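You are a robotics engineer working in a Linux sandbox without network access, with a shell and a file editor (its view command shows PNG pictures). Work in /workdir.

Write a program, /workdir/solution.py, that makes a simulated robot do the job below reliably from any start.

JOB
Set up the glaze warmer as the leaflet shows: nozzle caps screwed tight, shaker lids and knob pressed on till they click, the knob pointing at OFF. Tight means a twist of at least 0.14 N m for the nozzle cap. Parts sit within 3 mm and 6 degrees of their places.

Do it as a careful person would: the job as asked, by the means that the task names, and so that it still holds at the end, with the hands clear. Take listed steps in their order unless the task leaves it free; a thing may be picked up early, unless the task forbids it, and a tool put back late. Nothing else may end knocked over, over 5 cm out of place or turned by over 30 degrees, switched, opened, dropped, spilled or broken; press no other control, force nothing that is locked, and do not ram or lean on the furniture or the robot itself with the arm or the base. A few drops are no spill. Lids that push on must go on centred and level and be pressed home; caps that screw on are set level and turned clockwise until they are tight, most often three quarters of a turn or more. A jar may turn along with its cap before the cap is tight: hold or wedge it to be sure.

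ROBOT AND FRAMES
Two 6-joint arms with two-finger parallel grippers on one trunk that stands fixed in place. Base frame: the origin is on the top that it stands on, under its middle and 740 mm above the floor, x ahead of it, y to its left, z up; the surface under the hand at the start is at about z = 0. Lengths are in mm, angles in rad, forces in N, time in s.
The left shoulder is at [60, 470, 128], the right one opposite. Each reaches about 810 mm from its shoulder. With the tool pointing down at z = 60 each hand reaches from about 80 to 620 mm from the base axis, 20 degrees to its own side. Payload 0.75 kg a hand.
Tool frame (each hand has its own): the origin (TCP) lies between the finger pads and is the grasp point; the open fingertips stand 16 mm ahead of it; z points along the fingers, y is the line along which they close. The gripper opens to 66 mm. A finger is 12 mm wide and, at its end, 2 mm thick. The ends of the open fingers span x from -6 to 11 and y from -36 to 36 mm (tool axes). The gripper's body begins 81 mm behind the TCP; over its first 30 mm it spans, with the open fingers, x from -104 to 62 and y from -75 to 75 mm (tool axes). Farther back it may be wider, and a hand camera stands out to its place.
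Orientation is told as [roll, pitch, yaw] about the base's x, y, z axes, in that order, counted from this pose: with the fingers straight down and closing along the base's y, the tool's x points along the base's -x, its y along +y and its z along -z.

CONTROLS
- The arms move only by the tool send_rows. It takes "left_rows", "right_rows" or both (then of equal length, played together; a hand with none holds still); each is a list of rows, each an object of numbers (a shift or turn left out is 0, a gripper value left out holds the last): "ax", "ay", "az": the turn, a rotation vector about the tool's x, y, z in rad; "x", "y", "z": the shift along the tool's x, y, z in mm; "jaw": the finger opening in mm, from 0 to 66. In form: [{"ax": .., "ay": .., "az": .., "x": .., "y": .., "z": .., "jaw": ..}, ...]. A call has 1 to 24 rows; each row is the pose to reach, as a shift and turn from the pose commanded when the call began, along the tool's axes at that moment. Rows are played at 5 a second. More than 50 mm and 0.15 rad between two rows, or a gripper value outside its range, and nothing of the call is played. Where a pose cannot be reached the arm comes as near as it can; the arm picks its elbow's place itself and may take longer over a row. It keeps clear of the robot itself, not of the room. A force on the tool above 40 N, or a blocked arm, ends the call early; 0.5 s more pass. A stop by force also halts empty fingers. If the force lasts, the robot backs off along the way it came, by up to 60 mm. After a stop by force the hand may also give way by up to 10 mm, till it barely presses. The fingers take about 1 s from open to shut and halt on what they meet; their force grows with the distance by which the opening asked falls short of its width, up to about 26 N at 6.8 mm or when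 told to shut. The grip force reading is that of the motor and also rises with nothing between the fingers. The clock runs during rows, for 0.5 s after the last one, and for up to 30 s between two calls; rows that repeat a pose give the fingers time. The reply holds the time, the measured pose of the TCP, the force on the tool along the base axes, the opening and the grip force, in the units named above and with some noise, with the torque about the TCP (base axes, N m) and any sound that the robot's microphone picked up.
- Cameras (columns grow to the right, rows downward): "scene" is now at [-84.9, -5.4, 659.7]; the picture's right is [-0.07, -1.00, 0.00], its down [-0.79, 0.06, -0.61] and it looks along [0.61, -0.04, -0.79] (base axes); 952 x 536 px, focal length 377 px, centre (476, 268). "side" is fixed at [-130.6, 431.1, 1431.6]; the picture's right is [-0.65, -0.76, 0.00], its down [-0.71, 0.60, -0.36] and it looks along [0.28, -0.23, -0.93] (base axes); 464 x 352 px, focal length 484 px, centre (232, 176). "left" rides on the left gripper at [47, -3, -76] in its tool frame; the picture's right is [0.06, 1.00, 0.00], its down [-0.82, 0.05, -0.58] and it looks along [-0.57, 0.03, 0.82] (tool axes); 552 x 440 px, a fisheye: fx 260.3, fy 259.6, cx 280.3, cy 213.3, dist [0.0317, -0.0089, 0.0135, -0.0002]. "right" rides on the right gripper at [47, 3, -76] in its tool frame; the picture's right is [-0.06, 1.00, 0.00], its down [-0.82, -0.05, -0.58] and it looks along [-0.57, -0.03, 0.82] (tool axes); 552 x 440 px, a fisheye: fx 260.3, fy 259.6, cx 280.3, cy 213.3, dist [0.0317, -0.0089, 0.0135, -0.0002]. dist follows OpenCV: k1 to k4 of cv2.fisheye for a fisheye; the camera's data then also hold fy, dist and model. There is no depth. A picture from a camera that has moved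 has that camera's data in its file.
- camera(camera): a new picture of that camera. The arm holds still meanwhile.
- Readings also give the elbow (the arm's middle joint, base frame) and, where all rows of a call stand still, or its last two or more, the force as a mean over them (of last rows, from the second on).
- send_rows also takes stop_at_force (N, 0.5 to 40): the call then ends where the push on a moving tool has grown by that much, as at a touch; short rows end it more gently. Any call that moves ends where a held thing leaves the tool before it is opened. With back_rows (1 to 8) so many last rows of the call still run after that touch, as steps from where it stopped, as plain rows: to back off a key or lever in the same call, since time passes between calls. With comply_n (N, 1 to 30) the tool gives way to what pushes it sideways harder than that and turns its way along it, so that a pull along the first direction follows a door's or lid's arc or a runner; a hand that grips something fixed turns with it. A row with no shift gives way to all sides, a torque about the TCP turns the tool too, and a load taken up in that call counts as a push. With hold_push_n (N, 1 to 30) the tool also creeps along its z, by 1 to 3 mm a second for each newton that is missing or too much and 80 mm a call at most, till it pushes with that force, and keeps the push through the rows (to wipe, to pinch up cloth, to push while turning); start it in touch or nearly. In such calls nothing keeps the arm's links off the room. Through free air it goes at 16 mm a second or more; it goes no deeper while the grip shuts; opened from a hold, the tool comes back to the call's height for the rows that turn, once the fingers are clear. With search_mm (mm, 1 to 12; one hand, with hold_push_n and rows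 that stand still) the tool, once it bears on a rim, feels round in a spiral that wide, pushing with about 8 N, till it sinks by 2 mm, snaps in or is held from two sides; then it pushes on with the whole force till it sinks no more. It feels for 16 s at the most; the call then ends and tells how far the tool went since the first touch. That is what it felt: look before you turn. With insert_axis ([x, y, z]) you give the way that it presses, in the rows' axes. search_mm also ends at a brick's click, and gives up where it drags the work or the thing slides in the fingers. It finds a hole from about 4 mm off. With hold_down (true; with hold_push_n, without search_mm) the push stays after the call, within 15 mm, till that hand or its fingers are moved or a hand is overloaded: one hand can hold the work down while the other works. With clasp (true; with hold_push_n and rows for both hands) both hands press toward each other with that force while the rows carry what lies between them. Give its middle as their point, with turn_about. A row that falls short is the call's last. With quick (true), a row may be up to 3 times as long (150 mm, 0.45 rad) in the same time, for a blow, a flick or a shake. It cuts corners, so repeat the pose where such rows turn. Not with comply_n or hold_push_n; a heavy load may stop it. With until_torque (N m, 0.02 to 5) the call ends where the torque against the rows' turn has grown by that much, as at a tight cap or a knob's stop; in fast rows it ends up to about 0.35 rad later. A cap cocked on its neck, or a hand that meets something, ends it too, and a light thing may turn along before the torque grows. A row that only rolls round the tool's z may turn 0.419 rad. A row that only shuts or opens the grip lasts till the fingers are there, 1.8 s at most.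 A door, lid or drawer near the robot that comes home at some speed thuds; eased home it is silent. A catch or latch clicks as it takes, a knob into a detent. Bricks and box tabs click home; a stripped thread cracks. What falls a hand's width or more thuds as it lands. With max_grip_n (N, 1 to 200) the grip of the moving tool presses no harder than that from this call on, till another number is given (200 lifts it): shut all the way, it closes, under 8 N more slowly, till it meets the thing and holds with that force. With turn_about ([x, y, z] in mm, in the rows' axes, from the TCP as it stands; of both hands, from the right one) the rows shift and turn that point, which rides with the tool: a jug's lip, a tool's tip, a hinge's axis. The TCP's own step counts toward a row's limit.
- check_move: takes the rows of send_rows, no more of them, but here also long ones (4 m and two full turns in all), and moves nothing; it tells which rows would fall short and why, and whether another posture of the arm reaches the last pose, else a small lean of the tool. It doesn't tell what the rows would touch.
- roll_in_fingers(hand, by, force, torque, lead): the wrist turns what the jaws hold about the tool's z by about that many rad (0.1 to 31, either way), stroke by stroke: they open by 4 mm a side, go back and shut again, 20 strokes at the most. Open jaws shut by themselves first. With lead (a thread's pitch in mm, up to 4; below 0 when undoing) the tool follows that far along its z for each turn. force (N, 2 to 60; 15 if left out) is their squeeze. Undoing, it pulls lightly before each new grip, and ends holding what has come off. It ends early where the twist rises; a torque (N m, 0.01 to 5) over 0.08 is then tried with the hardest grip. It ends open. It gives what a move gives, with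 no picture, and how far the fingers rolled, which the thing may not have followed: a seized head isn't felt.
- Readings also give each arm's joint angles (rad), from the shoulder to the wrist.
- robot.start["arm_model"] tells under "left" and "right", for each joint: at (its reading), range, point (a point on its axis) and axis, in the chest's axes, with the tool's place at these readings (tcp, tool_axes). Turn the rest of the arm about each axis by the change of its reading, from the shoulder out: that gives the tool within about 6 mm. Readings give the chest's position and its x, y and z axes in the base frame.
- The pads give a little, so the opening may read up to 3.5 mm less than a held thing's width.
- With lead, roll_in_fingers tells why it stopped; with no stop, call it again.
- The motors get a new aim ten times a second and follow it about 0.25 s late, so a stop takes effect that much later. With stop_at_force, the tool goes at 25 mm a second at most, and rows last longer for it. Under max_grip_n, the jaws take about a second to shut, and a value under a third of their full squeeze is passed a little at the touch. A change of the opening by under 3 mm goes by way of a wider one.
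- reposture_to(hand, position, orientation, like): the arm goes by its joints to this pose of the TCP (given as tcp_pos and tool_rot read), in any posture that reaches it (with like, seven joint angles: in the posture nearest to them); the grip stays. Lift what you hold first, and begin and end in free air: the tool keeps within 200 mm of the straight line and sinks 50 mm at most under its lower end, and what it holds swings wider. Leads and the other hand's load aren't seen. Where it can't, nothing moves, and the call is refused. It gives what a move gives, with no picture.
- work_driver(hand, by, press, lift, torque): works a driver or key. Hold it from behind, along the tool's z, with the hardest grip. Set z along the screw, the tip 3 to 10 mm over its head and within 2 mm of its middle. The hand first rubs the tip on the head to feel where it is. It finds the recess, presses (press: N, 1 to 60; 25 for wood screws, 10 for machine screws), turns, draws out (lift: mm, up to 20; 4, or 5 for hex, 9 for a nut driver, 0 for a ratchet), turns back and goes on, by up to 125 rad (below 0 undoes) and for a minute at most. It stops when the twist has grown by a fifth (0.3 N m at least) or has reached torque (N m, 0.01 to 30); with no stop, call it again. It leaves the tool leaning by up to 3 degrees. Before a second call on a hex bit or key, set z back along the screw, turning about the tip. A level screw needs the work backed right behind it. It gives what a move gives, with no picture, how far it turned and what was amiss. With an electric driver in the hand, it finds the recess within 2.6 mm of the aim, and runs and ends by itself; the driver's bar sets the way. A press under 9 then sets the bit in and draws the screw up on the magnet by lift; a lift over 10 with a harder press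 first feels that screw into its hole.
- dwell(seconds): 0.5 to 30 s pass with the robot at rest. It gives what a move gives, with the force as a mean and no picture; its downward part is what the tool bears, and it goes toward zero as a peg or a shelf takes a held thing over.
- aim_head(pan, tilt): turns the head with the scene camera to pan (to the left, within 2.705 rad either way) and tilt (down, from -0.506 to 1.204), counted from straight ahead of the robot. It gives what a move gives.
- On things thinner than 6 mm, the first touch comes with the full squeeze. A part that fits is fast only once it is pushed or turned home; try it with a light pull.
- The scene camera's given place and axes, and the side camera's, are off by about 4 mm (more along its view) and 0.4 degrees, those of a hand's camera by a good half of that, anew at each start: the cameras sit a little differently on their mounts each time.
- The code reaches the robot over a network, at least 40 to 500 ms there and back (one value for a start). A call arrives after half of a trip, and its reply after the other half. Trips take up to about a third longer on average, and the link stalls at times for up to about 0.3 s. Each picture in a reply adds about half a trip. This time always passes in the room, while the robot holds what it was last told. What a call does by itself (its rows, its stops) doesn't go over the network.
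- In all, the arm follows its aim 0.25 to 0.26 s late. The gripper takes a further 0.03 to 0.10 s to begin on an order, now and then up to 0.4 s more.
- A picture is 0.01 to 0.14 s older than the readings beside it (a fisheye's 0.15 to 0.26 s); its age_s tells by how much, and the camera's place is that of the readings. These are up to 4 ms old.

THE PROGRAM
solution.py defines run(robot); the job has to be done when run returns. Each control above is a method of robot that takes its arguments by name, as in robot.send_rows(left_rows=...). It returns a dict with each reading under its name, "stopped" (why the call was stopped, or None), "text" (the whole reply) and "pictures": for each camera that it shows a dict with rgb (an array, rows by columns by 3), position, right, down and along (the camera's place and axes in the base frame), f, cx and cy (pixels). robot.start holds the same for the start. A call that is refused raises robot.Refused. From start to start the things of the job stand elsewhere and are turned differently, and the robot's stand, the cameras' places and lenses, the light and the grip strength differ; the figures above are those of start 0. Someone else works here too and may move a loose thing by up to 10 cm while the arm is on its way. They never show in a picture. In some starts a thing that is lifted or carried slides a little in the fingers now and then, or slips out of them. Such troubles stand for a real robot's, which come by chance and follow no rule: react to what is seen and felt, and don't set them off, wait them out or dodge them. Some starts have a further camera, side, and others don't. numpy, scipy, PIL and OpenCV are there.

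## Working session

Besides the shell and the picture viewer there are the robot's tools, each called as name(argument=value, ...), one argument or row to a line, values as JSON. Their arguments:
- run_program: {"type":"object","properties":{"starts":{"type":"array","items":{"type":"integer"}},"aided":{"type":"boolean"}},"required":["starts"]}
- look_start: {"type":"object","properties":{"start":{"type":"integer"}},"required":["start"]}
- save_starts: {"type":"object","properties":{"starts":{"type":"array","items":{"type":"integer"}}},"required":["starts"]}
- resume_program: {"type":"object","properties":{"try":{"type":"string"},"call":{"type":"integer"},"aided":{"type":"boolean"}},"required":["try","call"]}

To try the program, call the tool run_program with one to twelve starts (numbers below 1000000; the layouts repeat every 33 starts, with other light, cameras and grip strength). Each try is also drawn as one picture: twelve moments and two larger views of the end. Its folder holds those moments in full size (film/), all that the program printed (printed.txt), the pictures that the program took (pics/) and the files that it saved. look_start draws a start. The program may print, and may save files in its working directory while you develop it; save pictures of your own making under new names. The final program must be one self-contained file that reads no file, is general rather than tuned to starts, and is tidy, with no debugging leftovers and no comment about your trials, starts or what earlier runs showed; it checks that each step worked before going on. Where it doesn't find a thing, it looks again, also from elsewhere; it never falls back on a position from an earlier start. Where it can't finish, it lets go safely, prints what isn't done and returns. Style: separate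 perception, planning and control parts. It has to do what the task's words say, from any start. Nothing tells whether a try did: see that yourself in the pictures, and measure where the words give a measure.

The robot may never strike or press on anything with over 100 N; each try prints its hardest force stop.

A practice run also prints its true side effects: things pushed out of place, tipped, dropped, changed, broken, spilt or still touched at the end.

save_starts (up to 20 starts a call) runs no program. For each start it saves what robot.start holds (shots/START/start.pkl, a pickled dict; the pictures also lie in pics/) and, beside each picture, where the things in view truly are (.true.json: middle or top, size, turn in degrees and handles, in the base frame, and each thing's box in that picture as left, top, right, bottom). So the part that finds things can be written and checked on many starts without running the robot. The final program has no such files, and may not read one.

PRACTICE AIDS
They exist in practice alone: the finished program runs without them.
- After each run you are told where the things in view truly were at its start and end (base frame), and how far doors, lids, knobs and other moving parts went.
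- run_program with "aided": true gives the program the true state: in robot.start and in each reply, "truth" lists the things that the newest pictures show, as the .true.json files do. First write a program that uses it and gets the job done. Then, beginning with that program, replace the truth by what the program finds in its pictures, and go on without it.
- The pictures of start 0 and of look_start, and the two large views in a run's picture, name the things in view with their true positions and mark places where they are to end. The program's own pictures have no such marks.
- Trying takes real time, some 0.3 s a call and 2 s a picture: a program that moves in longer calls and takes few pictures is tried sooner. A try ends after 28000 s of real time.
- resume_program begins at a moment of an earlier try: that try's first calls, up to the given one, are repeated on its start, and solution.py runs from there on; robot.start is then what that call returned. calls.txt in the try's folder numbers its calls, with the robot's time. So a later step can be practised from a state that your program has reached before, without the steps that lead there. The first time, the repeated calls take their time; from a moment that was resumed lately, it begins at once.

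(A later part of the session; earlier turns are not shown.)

```bash
cd /workdir && awk '$1>=330 && $1<=520' runs/014_start73/notes.txt | grep -E "PLAN|PECK|confirm|press|SEATED|PRINT|TEXT|MISSED| gap |pic" | grep -v route | cut -c1-220 | tail -130
```

```text
330 677    pic 98 nozzle cap true [ 44.0 -46.0 201.0] tilt 0 yaw -16.0 est-true [-0.3  0.2 -0.3] tilt 0.5
332 680    pic 99 nozzle cap true [ 42.0 -45.0 181.0] tilt 0 yaw -16.0 est-true [-0.5  1.0  0.2] tilt 0.3
335 684    pic 100 nozzle cap true [ 43.0 -44.0 171.0] tilt 0 yaw -16.0 est-true [-0.3  0.3  0.2] tilt 0.1
335 684  PECK cap of the pandan bottle 0 -6.2 -6.2
338 688    pic 101 nozzle cap true [ 43.0 -44.0 171.0] tilt 0 yaw -16.0 est-true [-0.2  0.2  0.2] tilt 0.3
338 688  confirm nozzle cap 0.81 0.81 [ 0.3  0.2  1.3 -0.0  0.3  0.8] [ 0.6  0.1  0.0 -0.2  0.1  1.4]
338 688 SEATED cap of the pandan bottle
338 688 PLAN red shaker left final cost 1.5 lean 15 15 [ 238.4 -131.4   42.1]
341 699    pic 102 red shaker true [ -36.0 -205.0   42.0] tilt 0 yaw -179.0 est-true [0.3 0.4 0.2] tilt 0.2
343 702    pic 103 red shaker true [ -36.0 -205.0   42.0] tilt 0 yaw -179.0 est-true [0.0 0.9 0.3] tilt 0.2
344 705  gap 38.5 40.0 0.0
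346 709    pic 104 red shaker true [-56.0 101.0 107.0] tilt 1 yaw -165.0 est-true [ 0.4 -0.8 -0.1] tilt 0.6
348 712    pic 105 red shaker true [-53.0  99.0  90.0] tilt 0 yaw -165.0 est-true [ 0.5 -0.2  0.6] tilt 0.3
352 718    pic 106 red shaker true [-53.0  98.0  78.0] tilt 0 yaw -165.0 est-true [-0.5 -0.5 -0.1] tilt 0.5
352 718  PECK red shaker 0 -7.3 -6.9
354 720    pic 107 red shaker true [-53.0  97.0  74.0] tilt 0 yaw -165.0 est-true [0.1 0.3 0.3] tilt 0.6
357 725    pic 108 red shaker true [-53.0  97.0  74.0] tilt 0 yaw -165.0 est-true [0.2 0.6 0.1] tilt 0.5
357 725  confirm red shaker 0.89 0.88 [ 0.5  0.3 -0.3  0.2 -0.4  0.1] [ 0.8  0.6  0.0 -0.2  0.1  0.4]
357 725 SEATED red shaker
357 725 PLAN yellow shaker right final cost 2.5 lean 15 15 [ 191.2 -223.1   42.4]
360 734    pic 109 yellow shaker true [ -82.0 -298.0   42.0] tilt 0 yaw 158.0 est-true [0.1 0.5 0.5] tilt 0.2
362 737    pic 110 yellow shaker true [ -82.0 -298.0   42.0] tilt 0 yaw 158.0 est-true [0.2 0.4 0.6] tilt 0.1
363 740  gap 38.7 40.0 0.0
365 745    pic 111 yellow shaker true [-54.0  38.0 119.0] tilt 1 yaw 172.0 est-true [-0.1  0.0 -0.1] tilt 0.6
367 748    pic 112 yellow shaker true [-52.0  38.0  89.0] tilt 0 yaw 172.0 est-true [-0.6  0.1 -0.4] tilt 0.4
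375 760    pic 113 yellow shaker true [-53.0  39.0  84.0] tilt 1 yaw 172.0 est-true [-0.0  0.4 -0.3] tilt 0.5
375 760  PECK yellow shaker 0 -1.4 -1.1
378 764    pic 114 yellow shaker true [-53.0  37.0  90.0] tilt 0 yaw 173.0 est-true [-0.7  0.1 -0.3] tilt 0.3
380 767    pic 115 yellow shaker true [-53.0  37.0  81.0] tilt 1 yaw 173.0 est-true [-0.6 -0.3  0.0] tilt 0.5
380 767  PECK yellow shaker 1 -4.1 -3.8
382 769    pic 116 yellow shaker true [-52.0  38.0  74.0] tilt 0 yaw 172.0 est-true [-0.7 -0.1  0.4] tilt 0.9
385 774    pic 117 yellow shaker true [-52.0  39.0  74.0] tilt 0 yaw 172.0 est-true [-0.8 -0.7  0.3] tilt 0.7
385 774  confirm yellow shaker 0.87 0.87 [-0.7 -0.1  1.2  0.5 -0.2  0.3] [-1.2 -0.3  0.0  0.6 -1.0  0.7]
385 774 SEATED yellow shaker
385 774 PLAN blue shaker right [ 231.2 -301.2   32.0] cost 16.0 lean 15 0 [ 101.0 -323.7   20.1]
387 787    pic 118 blue shaker true [-173.0 -397.0   20.0] tilt 90 yaw -90.0 est-true [-0.6  0.3  0.2] tilt 89.9
389 790    pic 119 blue shaker true [-173.0 -397.0   20.0] tilt 90 yaw -90.0 est-true [-0.2  0.4  0.3] tilt 89.8
390 793  gap 38.7 40.0 0.0
392 796    pic 120 blue shaker true [ -64.0 -357.0   50.0] tilt 90 yaw -135.0 est-true [ 0.1 -0.1 -0.7] tilt 90.1
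398 805    pic 121 blue shaker true [ -69.0 -362.0   32.0] tilt 90 yaw -135.0 est-true [ 0.7  1.1 -0.2] tilt 90.0
398 805 PLAN blue shaker right final cost 9.0 lean 45 45 [ 205.6 -285.9   31.8]
401 815    pic 122 blue shaker true [ -69.0 -362.0   32.0] tilt 90 yaw -135.0 est-true [ 0.5  0.6 -0.3] tilt 90.0
403 818    pic 123 blue shaker true [ -69.0 -362.0   32.0] tilt 90 yaw -135.0 est-true [ 0.3  0.7 -0.3] tilt 90.0
404 821  gap 38.6 40.0 0.0
406 827    pic 124 blue shaker true [-56.0 -24.0 107.0] tilt 1 yaw 151.0 est-true [0.6 0.4 0.2] tilt 1.1
408 830    pic 125 blue shaker true [-55.0 -22.0  91.0] tilt 0 yaw 151.0 est-true [0.6 0.6 0.6] tilt 0.5
412 836    pic 126 blue shaker true [-53.0 -23.0  78.0] tilt 1 yaw 151.0 est-true [ 0.6  1.1 -0.3] tilt 0.2
412 836  PECK blue shaker 0 -7.3 -7.2
414 838    pic 127 blue shaker true [-52.0 -22.0  74.0] tilt 0 yaw 151.0 est-true [-0.3  0.6  0.2] tilt 0.3
417 843    pic 128 blue shaker true [-52.0 -21.0  74.0] tilt 0 yaw 151.0 est-true [-0.2 -0.2  0.0] tilt 0.3
417 843  confirm blue shaker 0.82 0.84 [-0.3  0.0  1.6  1.0  0.5  0.0] [-0.5 -0.3  0.0  1.3  0.3 -0.0]
417 843 SEATED blue shaker
417 843 PLAN shaker lid left final cost 10.6 lean 15 15 [ 297.6 -129.4   19.9]
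421 860    pic 129 shaker lid true [  22.0 -205.0   20.0] tilt 0 yaw -90.0 est-true [ 0.1 -0.9 -0.0] tilt 0.2
423 862    pic 130 shaker lid true [  22.0 -205.0   20.0] tilt 0 yaw -90.0 est-true [-0.6 -0.5  0.2] tilt 0.2
425 866  gap 42.0 43.0 0.0
428 874    pic 131 shaker lid true [-52.0  96.0 137.0] tilt 0 yaw 34.0 est-true [-0.8 -0.2 -0.7] tilt 0.9
430 877    pic 132 shaker lid true [-52.0  99.0 118.0] tilt 1 yaw 33.0 est-true [-0.8 -1.2 -0.6] tilt 0.3
434 883    pic 133 shaker lid true [-52.0  98.0 106.0] tilt 3 yaw 33.0 est-true [-0.7 -0.2 -0.3] tilt 2.2
434 883  PECK lid of the red shaker 0 -7.2 -5.5
435 885 TEXT send_rows heard: snap
435 885  press 10 1 -0.9 [3.9, -4.3, 19.9]
438 888    pic 134 shaker lid true [-53.0  98.0 104.0] tilt 0 yaw 33.0 est-true [-0.3 -0.6 -0.3] tilt 0.1
438 888  confirm shaker lid 0.81 0.81 [-0.1  0.1 -1.6 -0.1 -0.3 -0.4] [ 0.3  0.7 -0.0 -0.2 -0.3 -0.8]
438 888 SEATED lid of the red shaker
438 888 PLAN shaker lid right final cost 6.7 lean 15 15 [ 296.1 -209.0   20.4]
441 898    pic 135 shaker lid true [  22.0 -283.0   20.0] tilt 0 yaw -90.0 est-true [-0.2  0.6  0.4] tilt 0.3
443 901    pic 136 shaker lid true [  22.0 -283.0   20.0] tilt 0 yaw -90.0 est-true [-0.2  0.1  0.4] tilt 0.3
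445 905  gap 42.1 43.0 0.0
448 912    pic 137 shaker lid true [-52.0  36.0 146.0] tilt 1 yaw 24.0 est-true [-0.9 -0.1 -0.1] tilt 1.6
450 915    pic 138 shaker lid true [-52.0  38.0 115.0] tilt 1 yaw 23.0 est-true [-0.5  0.2 -0.7] tilt 0.9
453 920    pic 139 shaker lid true [-52.0  38.0 106.0] tilt 0 yaw 25.0 est-true [-0.9  0.1 -0.0] tilt 1.8
453 920  PECK lid of the yellow shaker 0 -7.0 -5.7
454 922 TEXT send_rows heard: snap
454 922  press 10 1 -4.0 [-3.4, -15.4, 6.4]
457 926    pic 140 shaker lid true [-53.0  37.0 104.0] tilt 0 yaw 25.0 est-true [-0.7  0.4 -0.0] tilt 0.3
457 926  confirm shaker lid 0.75 0.75 [ 0.2 -0.2 -1.2 -1.0 -0.9 -0.3] [ 1.5 -1.0 -0.0 -0.9 -0.7 -0.2]
457 926 SEATED lid of the yellow shaker
457 926 PLAN shaker lid right final cost 3.8 lean 0 0 [ 288.2 -370.7    8.2]
460 934    pic 141 shaker lid true [  14.0 -445.0    8.0] tilt 0 yaw 179.0 est-true [-0.3  0.3  0.3] tilt 0.1
462 937    pic 142 shaker lid true [  14.0 -445.0    8.0] tilt 0 yaw 179.0 est-true [-1.4  0.4  0.6] tilt 0.2
463 940  gap 41.9 43.0 0.0
466 947    pic 143 shaker lid true [-52.0 -22.0 135.0] tilt 0 yaw 48.0 est-true [-0.2 -0.1  0.1] tilt 0.4
468 950    pic 144 shaker lid true [-53.0 -23.0 118.0] tilt 0 yaw 48.0 est-true [0.0 0.4 0.3] tilt 0.6
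473 957    pic 145 shaker lid true [-53.0 -20.0 111.0] tilt 3 yaw 48.0 est-true [-0.5  0.0 -0.3] tilt 2.8
473 957  PECK lid of the blue shaker 0 -2.4 -0.3
476 961    pic 146 shaker lid true [-54.0 -22.0 117.0] tilt 1 yaw 50.0 est-true [-0.6  0.1  0.4] tilt 0.1
479 966    pic 147 shaker lid true [-54.0 -22.0 110.0] tilt 1 yaw 49.0 est-true [-0.4  0.2  0.6] tilt 0.8
479 966  PECK lid of the blue shaker 1 -1.8 -1.2
482 970    pic 148 shaker lid true [-54.0 -20.0 118.0] tilt 1 yaw 47.0 est-true [0.2 0.2 0.1] tilt 0.2
485 974    pic 149 shaker lid true [-54.0 -21.0 110.0] tilt 2 yaw 46.0 est-true [0.0 0.7 0.4] tilt 0.8
485 974  PECK lid of the blue shaker 2 -2.0 -1.4
488 978    pic 150 shaker lid true [-53.0 -23.0 117.0] tilt 1 yaw 47.0 est-true [-0.6  0.4  0.7] tilt 1.0
492 984    pic 151 shaker lid true [-54.0 -21.0 110.0] tilt 1 yaw 47.0 est-true [-0.2  0.6  0.7] tilt 1.3
492 984  PECK lid of the blue shaker 3 -1.6 -0.7
495 989    pic 152 shaker lid true [-56.0 -20.0 118.0] tilt 1 yaw 49.0 est-true [-0.6 -0.1 -0.1] tilt 0.4
498 993    pic 153 shaker lid true [-56.0 -20.0 112.0] tilt 1 yaw 48.0 est-true [ 0.2  0.6 -0.2] tilt 0.5
498 993  PECK lid of the blue shaker 4 -0.3 0.1
501 997    pic 154 shaker lid true [-53.0 -20.0 117.0] tilt 1 yaw 47.0 est-true [-0.5  0.3  0.2] tilt 0.1
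504 1002    pic 155 shaker lid true [-55.0 -17.0 112.0] tilt 3 yaw 44.0 est-true [-0.4  0.4 -0.0] tilt 1.7
504 1002  PECK lid of the blue shaker 5 -0.3 1.0
507 1006    pic 156 shaker lid true [-56.0 -20.0 118.0] tilt 2 yaw 44.0 est-true [-0.6  0.7  0.1] tilt 0.3
510 1010    pic 157 shaker lid true [-55.0 -18.0 112.0] tilt 1 yaw 44.0 est-true [0.1 0.5 0.3] tilt 0.8
510 1010  PECK lid of the blue shaker 6 0.1 0.8
513 1015    pic 158 shaker lid true [-56.0 -15.0 117.0] tilt 2 yaw 46.0 est-true [ 0.2 -0.2  0.8] tilt 0.3
516 1019    pic 159 shaker lid true [-56.0 -15.0 112.0] tilt 1 yaw 45.0 est-true [0.0 0.1 0.2] tilt 0.6
516 1019  PECK lid of the blue shaker 7 0.2 0.6
517 1022 PRINT in mount <run_path>.Setback: the shaker lid doesn't go in
517 1022 PRINT the shaker lid doesn't go in
517 1022 PLAN shaker lid right final cost 1.1 lean 6 6 [219.4  60.1 112.2]
520 1032    pic 160 shaker lid true [-55.0 -16.0 140.0] tilt 1 yaw -41.0 est-true [0.1 0.5 0.1] tilt 1.4
```

```bash
cd /workdir && cat src/f_eyes.py
```

```text
# ======================================================================================
# Perception: taking pictures and keeping the world up to date
# ======================================================================================

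SEARCH_ORDER = [[INSERT], [PLATE], BOTTLES, SHAKERS, [LID, CAP], [KNOB], [THERMOMETER]]
STANDARDS = (0.68, 0.66, 0.6, 0.55, 0.47)
# How far a load may be from where it was gripped, about the pinch: if it sits firm, and if it slides.
FIRM = spread([0.8 * DEG, 0.7 * DEG, 0.25 * DEG], [0.6, 0.3, 0.6])
SLIDE = spread([2 * DEG, 10 * DEG, 0.5 * DEG], [4, 0.5, 5])


def snug(kind):
    """How far a part may be from the middle of its seat when it sits in it."""
    return spread([0.3 / kind.radius, 0.3 / kind.radius, 2 / kind.radius], [0.8, 0.8, 0.6 if kind.squat else 0.2])


def blot(picture, points, margin):
    """Marks the convex shape round some points as unusable in a picture."""
    if (((points - picture.eye) @ picture.pose[:3, 2]) > 1).all() or picture.lens is not None:
        mask = np.zeros(picture.valid.shape, np.uint8)
        outline = cv2.convexHull(np.clip(picture.project(points), -3000, 3000).astype(np.int32))
        cv2.fillConvexPoly(mask, outline, 1)
        cv2.polylines(mask, [outline], True, 1, 2 * margin + 1)
        picture.valid &= mask == 0


def blot_arm(picture, hand, own):
    """Marks what an arm hides as unusable; `own` tells that the picture is from its own camera."""
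    tool = picture.pose @ inverse(hand.mount) if own else hand.tool
    ahead = own or unit(tool[:3, 3] - picture.eye) @ picture.pose[:3, 2] > 0.2
    for side, piece in itertools.product((-1, 1), FINGER_SOLIDS if ahead else ()):
        points = np.r_[piece.corners, piece.points]
        blot(picture, carry(tool, (points + Y * hand.gap / 2) * [1, side, 1]), 4 if own else 10)
    for box in GRIPPER_BOXES if ahead and not own else ():
        blot(picture, carry(tool, box_points(box, 200)), 10)
    mask = np.zeros(picture.valid.shape, np.uint8)
    mask[GRIPPER_ROW:] = own
    for middle, radius in zip(hand.link_balls(hand.joints)[:12 if own else None], hand.LINK_RADII):
        if unit(middle - picture.eye) @ picture.pose[:3, 2] > 0.3:
            outline = picture.project(middle + radius * unit(box_points((-1, 1) * 3, 1)))
            cv2.fillConvexPoly(mask, cv2.convexHull(np.clip(outline, -3000, 3000).astype(np.int32)), 1)
    picture.valid &= mask == 0


def calibrate_mount(hand, pictures):
    """Finds where a hand's camera truly sits from the dark outlines of the fingers.  `pictures` are
    pairs of a picture and the gap between the fingers."""
    shares = np.linspace(0, 1, 8)[:, None, None]
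    lines = (FINGER_LINES[:, 0] + shares * (FINGER_LINES[:, 1] - FINGER_LINES[:, 0])).reshape(-1, 3)
    along = np.tile(unit(FINGER_LINES[:, 1] - FINGER_LINES[:, 0]), (len(shares), 1))
    deviations = np.repeat([0.22 * DEG, 2.0], 3)

    def traced(error, shift=0.0):
        back = inverse(twisted(hand.told_mount, error * deviations))
        return np.array([[picture.project(carry(picture.pose @ back, (lines + shift * along + Y * gap / 2) * [1, side, 1]))
                          for side in (-1, 1)] for picture, gap in pictures])

    error = np.zeros(6)
    for reach in (18, 10, 5, 3):
        pixels = traced(error)
        outward = unit(traced(error, 0.1) - pixels)[..., ::-1] * [[[1, -1]], [[-1, 1]]]
        steps = np.arange(-reach, reach + 0.1, 0.25)
        grey = np.array([sample(picture.contrast[..., 0].copy(), rows.reshape(-1, len(steps), 2)) - 30 for (picture, _), rows
                         in zip(pictures, pixels[..., None, :] + steps[:, None] * outward[..., None, :])])
        rise = ((grey[..., 14:] - grey[..., 8:-6]) * (grey[..., :-14] < 70)).reshape(pixels.shape[:-1] + (-1,))
        edges = pixels + steps[11:-3][rise.argmax(-1)][..., None] * outward
        outward *= (rise.max(-1) > 15)[..., None]
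        error = least_squares(lambda guess: np.r_[((traced(guess) - edges) * outward).sum(-1).ravel(), 0.7 * guess],
                              error, loss="soft_l1", f_scale=0.7, max_nfev=15).x
    hand.mount = twisted(hand.told_mount, error * deviations)


class Eyes:
    """Takes pictures and keeps the world in step with them."""

    def __init__(self, call, world):
        self.call, self.world = call, world

    def _take(self, camera):
        return Picture(self.call("camera", camera=camera)["pictures"][camera])

    def _in_view(self, picture, things, share=0.3):
        return [thing for thing in things
                if picture.shows(picture.project(carry(thing.pose, thing.kind.outside))).mean() > share]

    def overview(self):
        """A picture from the head, aligned with the warmer; None if the warmer isn't found.  If the
        warmer has been moved, the parts in it go along and the others have to be sought again."""
        world, picture = self.world, self._take("scene")
        told, before, known = picture.pose, world.warmer.pose, world.warmer.known
        for hand in world.hands:
            blot_arm(picture, hand, own=False)
        if known:
            fit([(picture, world.warmer)], [picture], world.scenery(), (4, 2.5, 1.5, 1))
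            if Contour(picture, world.warmer, world.scenery()).support() > 0.5:
                return picture
        picture.pose, picture.doubt = told, CAMERA_DOUBT
        if not find_warmer(world, picture):
            world.warmer.pose, world.warmer.known = before, known
            return None
        for part in world.standing():
            part.pose, part.known = world.warmer.pose @ inverse(before) @ part.pose, part.seated
        return picture

    def confirm(self, hand, part):
        """Whether a part is seen to sit where it has been seated, and not better if it is taken to be
        shifted or to lean.  If it doesn't sit there, it is sought round there."""
        place, part.doubt = part.pose, snug(part.kind)
        picture, scenery = self.look(hand, [part]), self.world.scenery()
        settled, starts, fits = (part.pose, part.doubt), [part.pose], []
        if part.support < 0.72:
            starts += [turned_about(place, 7 * DEG * axis, part.centre) for axis in about(2, np.arange(6) * np.pi / 3)[:, 0]]
        for start in starts:
            part.pose, part.doubt = start, spread(5 * DEG, 4)
            fit([(picture, part)], [part], scenery, (5, 3, 2, 1.3, 1))
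            fits.append((np.nan_to_num(self._support(picture, part, scenery)), part.pose, part.doubt))
        loose, part.pose, part.doubt = max(fits, key=lambda result: result[0])
        miss = twist_between(nearest_spin(part.kind, place, part.pose), part.pose)
        #D note(' confirm', part.kind.name, '%.2f %.2f' % (part.support, loose), twist_between(place, settled[0])/UN, miss/UN)
        if part.support < 0.5 or loose > part.support + 0.12 and (length(miss[:3]) > 4 * DEG or length(miss[3:]) > 3.5):
            part.seated, part.known = False, loose > 0.6
            self.search([picture], [part], part.centre, 130)
        else:
            part.pose, part.doubt = settled
        return part.seated

    def look(self, hand, focus=()):
        """A picture from a hand.  It corrects the hand's pose, its load's, and those of the `focus` things.
        If little is where it should be, a second picture is taken and the hand is trusted less."""
        for leeway in (1, 2.5):
            picture = self._take(hand.name)
            if hand.mount is hand.told_mount:
                calibrate_mount(hand, [(picture, hand.gap)])
            picture.pose = hand.tool @ hand.mount
            for arm in self.world.hands:
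                blot_arm(picture, arm, own=arm is hand)
            if hand.load:
                self._follow_load(hand, picture)
            missed = self._follow_hand(hand, picture, focus, leeway)
            if missed is not None:
                break
        for part in self.world.standing():
            if part in missed and not part.seated:
                part.known = False
                self.search([picture], [part], part.centre, 130)
                #D note('   MISSED', part.kind.name, 'refound' if part.known else 'lost', part.centre, 'focus' if part in focus else '')
                part.known |= part not in focus
            if part in focus and part.kind.folds == 1 and not part.seated:
                self._try_reversed(picture, part)
        return picture

    def _try_reversed(self, picture, part):
        """Turns a nearly symmetric part end for end if it fits the picture better that way."""
        scenery, straight_on = self.world.scenery(), (part.pose, part.doubt)
        support = self._support(picture, part, scenery)
        part.pose, part.doubt = part.pose @ pose(about(2, np.pi)), part.doubt + spread([0, 0, 3 * DEG], [1.5, 1.5, 0])
        fit([(picture, part)], [part], scenery, (3, 2, 1.3, 1))
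        #D note('   reversed', part.kind.name, '%.2f %.2f' % (support, self._support(picture, part, scenery)))
        if not self._support(picture, part, scenery) > support + 0.02:
            part.pose, part.doubt = straight_on

    def _follow_load(self, hand, picture):
        """Fits the load where it was gripped; if it fits clearly better elsewhere, it has slid."""
        tool, load, scenery = hand.tool, hand.load, self.world.scenery()
        axes = block_diag(tool[:3, :3], tool[:3, :3])

        def doubt_at(point, doubt):
            arm = lever(point - carry(tool, PINCH)) @ axes
            return arm @ doubt @ arm.T

        def fitted(start, doubt, blurs):
            load.pose, load.doubt = start, doubt_at(start[:3, 3], doubt)
            fit([(picture, load)], [load], scenery, blurs)
            return Contour(picture, load, scenery).support(), inverse(tool) @ load.pose

        load.pose = expected = tool @ hand.seized
        twist = best_twist(picture, [load], scenery, doubt_at(picture.eye, SLIDE))
        slid = [fitted(start, SLIDE / 3, (4, 2.5, 1.5, 1))
                for start in (expected, picture.pose @ inverse(twisted(picture.pose, twist)) @ expected)]
        load.support, hand.hold = fitted(tool @ hand.seized, FIRM, (2.5, 1.5, 1))
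        if max(support for support, _ in slid) < 0.6 > load.support:
            slid += [fitted(turned_about(expected, angle * DEG * tool[:3, 1], carry(tool, PINCH)), SLIDE / 2, (7, 4, 2.5, 1.5, 1))
                     for angle in (-80, -60, -45, -30, -15, 15, 30, 45, 60, 80)]
        support, hold = max(slid, key=lambda result: result[0])
        #D note('   load %.2f' % load.support, twist_between(hand.seized, hand.hold)/UN, '%.2f' % support, twist_between(hand.seized, hold)/UN)
        margin = min(0.05 + 0.25 * length(twist_between(hand.seized, hold)[:3]), 0.13) if support > 0.66 else 0.2
        if support > load.support + margin:
            hand.take_hold(load, hold)
            load.support, hand.hold = support, hold
        load.pose = tool @ hand.hold
        for box in load.kind.bounds:
            points = np.vstack([solid.points for solid in load.solids])
            blot(picture, carry(load.pose, points[box_distance(points, box) < 0.5]), 3)

    def _follow_hand(self, hand, picture, focus, leeway):
        """Fits the camera to the warmer and the nearest parts, and returns those that aren't there.
        Without extra `leeway` for the hand's pose, a poor fit is dropped and None is returned."""
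        world, told, scenery = self.world, picture.pose, self.world.scenery()
        before = hand.drift.at(hand.joints), leeway ** 2 * (2 * hand.drift.doubt(hand.joints) + spread(0.1 * DEG, 0.5 * leeway))
        arm = lever(picture.eye - hand.tool[:3, 3])
        doubt = arm @ before[1] @ arm.T
        # Little but glare shows of the insert once it sits in the warmer.
        plain = [part for part in world.standing() if part in focus or not (part.seated and part.kind is INSERT)]
        marks = sorted(self._in_view(picture, plain, 0.15),
                       key=lambda part: (part not in focus, length(part.centre - picture.eye)))[:7]
        priors = {part: (part.pose, part.doubt + (spread(0.1 * DEG, 0.12) if part.seated else spread([0, 0, DEG], [1, 1, 0])))
                  for part in marks}
        # A part that is to be gripped has to show clearly, or nearly as clearly as it did before.
        needed = {part: 0.4 if part.seated or part not in focus else 0.47 if 0.6 < part.support < 0.8 else 0.56 for part in marks}
        start = twisted(told, best_twist(picture, [world.warmer, *marks], scenery, doubt + spread(0, 1)))
        while True:
            picture.pose, picture.doubt = start, doubt
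            fit([(picture, thing) for thing in (world.warmer, *marks)], [picture, *self._reset(marks, priors)],
                scenery, (3.5, 2, 1.3, 1), means={picture: told})
            for thing in (world.warmer, *marks):
                thing.support = self._support(picture, thing, scenery)
            #D note('   look', hand.name[0], twist_between(told, picture.pose)/UN, 'sd', np.sqrt(np.diag(picture.doubt))/UN, ' '.join(f'{p.kind.name[:4]}{p.support:.2f}' for p in (world.warmer, *marks)), 'AGAIN' if leeway > 1 else '')
            if leeway == 1 and np.nansum([thing.support - 0.55 for thing in (world.warmer, *marks)]) < 0:
                self._reset(marks, priors)
                return None
            absent = [part for part in marks if part.support < needed[part]]
            if not absent:
                break
            marks = [part for part in marks if part not in self._reset(absent, priors)]
        back = np.linalg.inv(arm)
        after = twist_between(hand.chain.forward(hand.joints), picture.pose @ inverse(hand.mount)), back @ picture.doubt @ back.T
        if not world.warmer.support < 0.4:
            hand.drift.learn(hand.joints, before, after)
        return [part for part in (*self._in_view(picture, priors, 0.6), *focus) if part not in marks]

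    @staticmethod
    def _reset(parts, priors):
        for part in parts:
            part.pose, part.doubt = priors[part]
        return parts

    @staticmethod
    def _support(picture, thing, scenery):
        """The share of a thing's contour that lies on edges; NaN if too little of it is in view."""
        contour = Contour(picture, thing, scenery)
        return contour.support(1.5) if contour.extent.sum() > (400 if thing.kind is WARMER else 60) else np.nan

    def search(self, pictures, parts, near=(0, 0, 0), within=np.inf):
        """Looks for missing parts in pictures: the large and plain ones first, and ever less strictly."""
        world = self.world
        bodies = world.scenery() + [Body([TABLE_TOP], world.warmer.pose)]
        search = Search(world, [Evidence(picture, bodies) for picture in pictures])
        for standard, group in itertools.product(STANDARDS, SEARCH_ORDER):
            search.find([part for part in parts if part.kind in group], standard, near, within)
        return search
```

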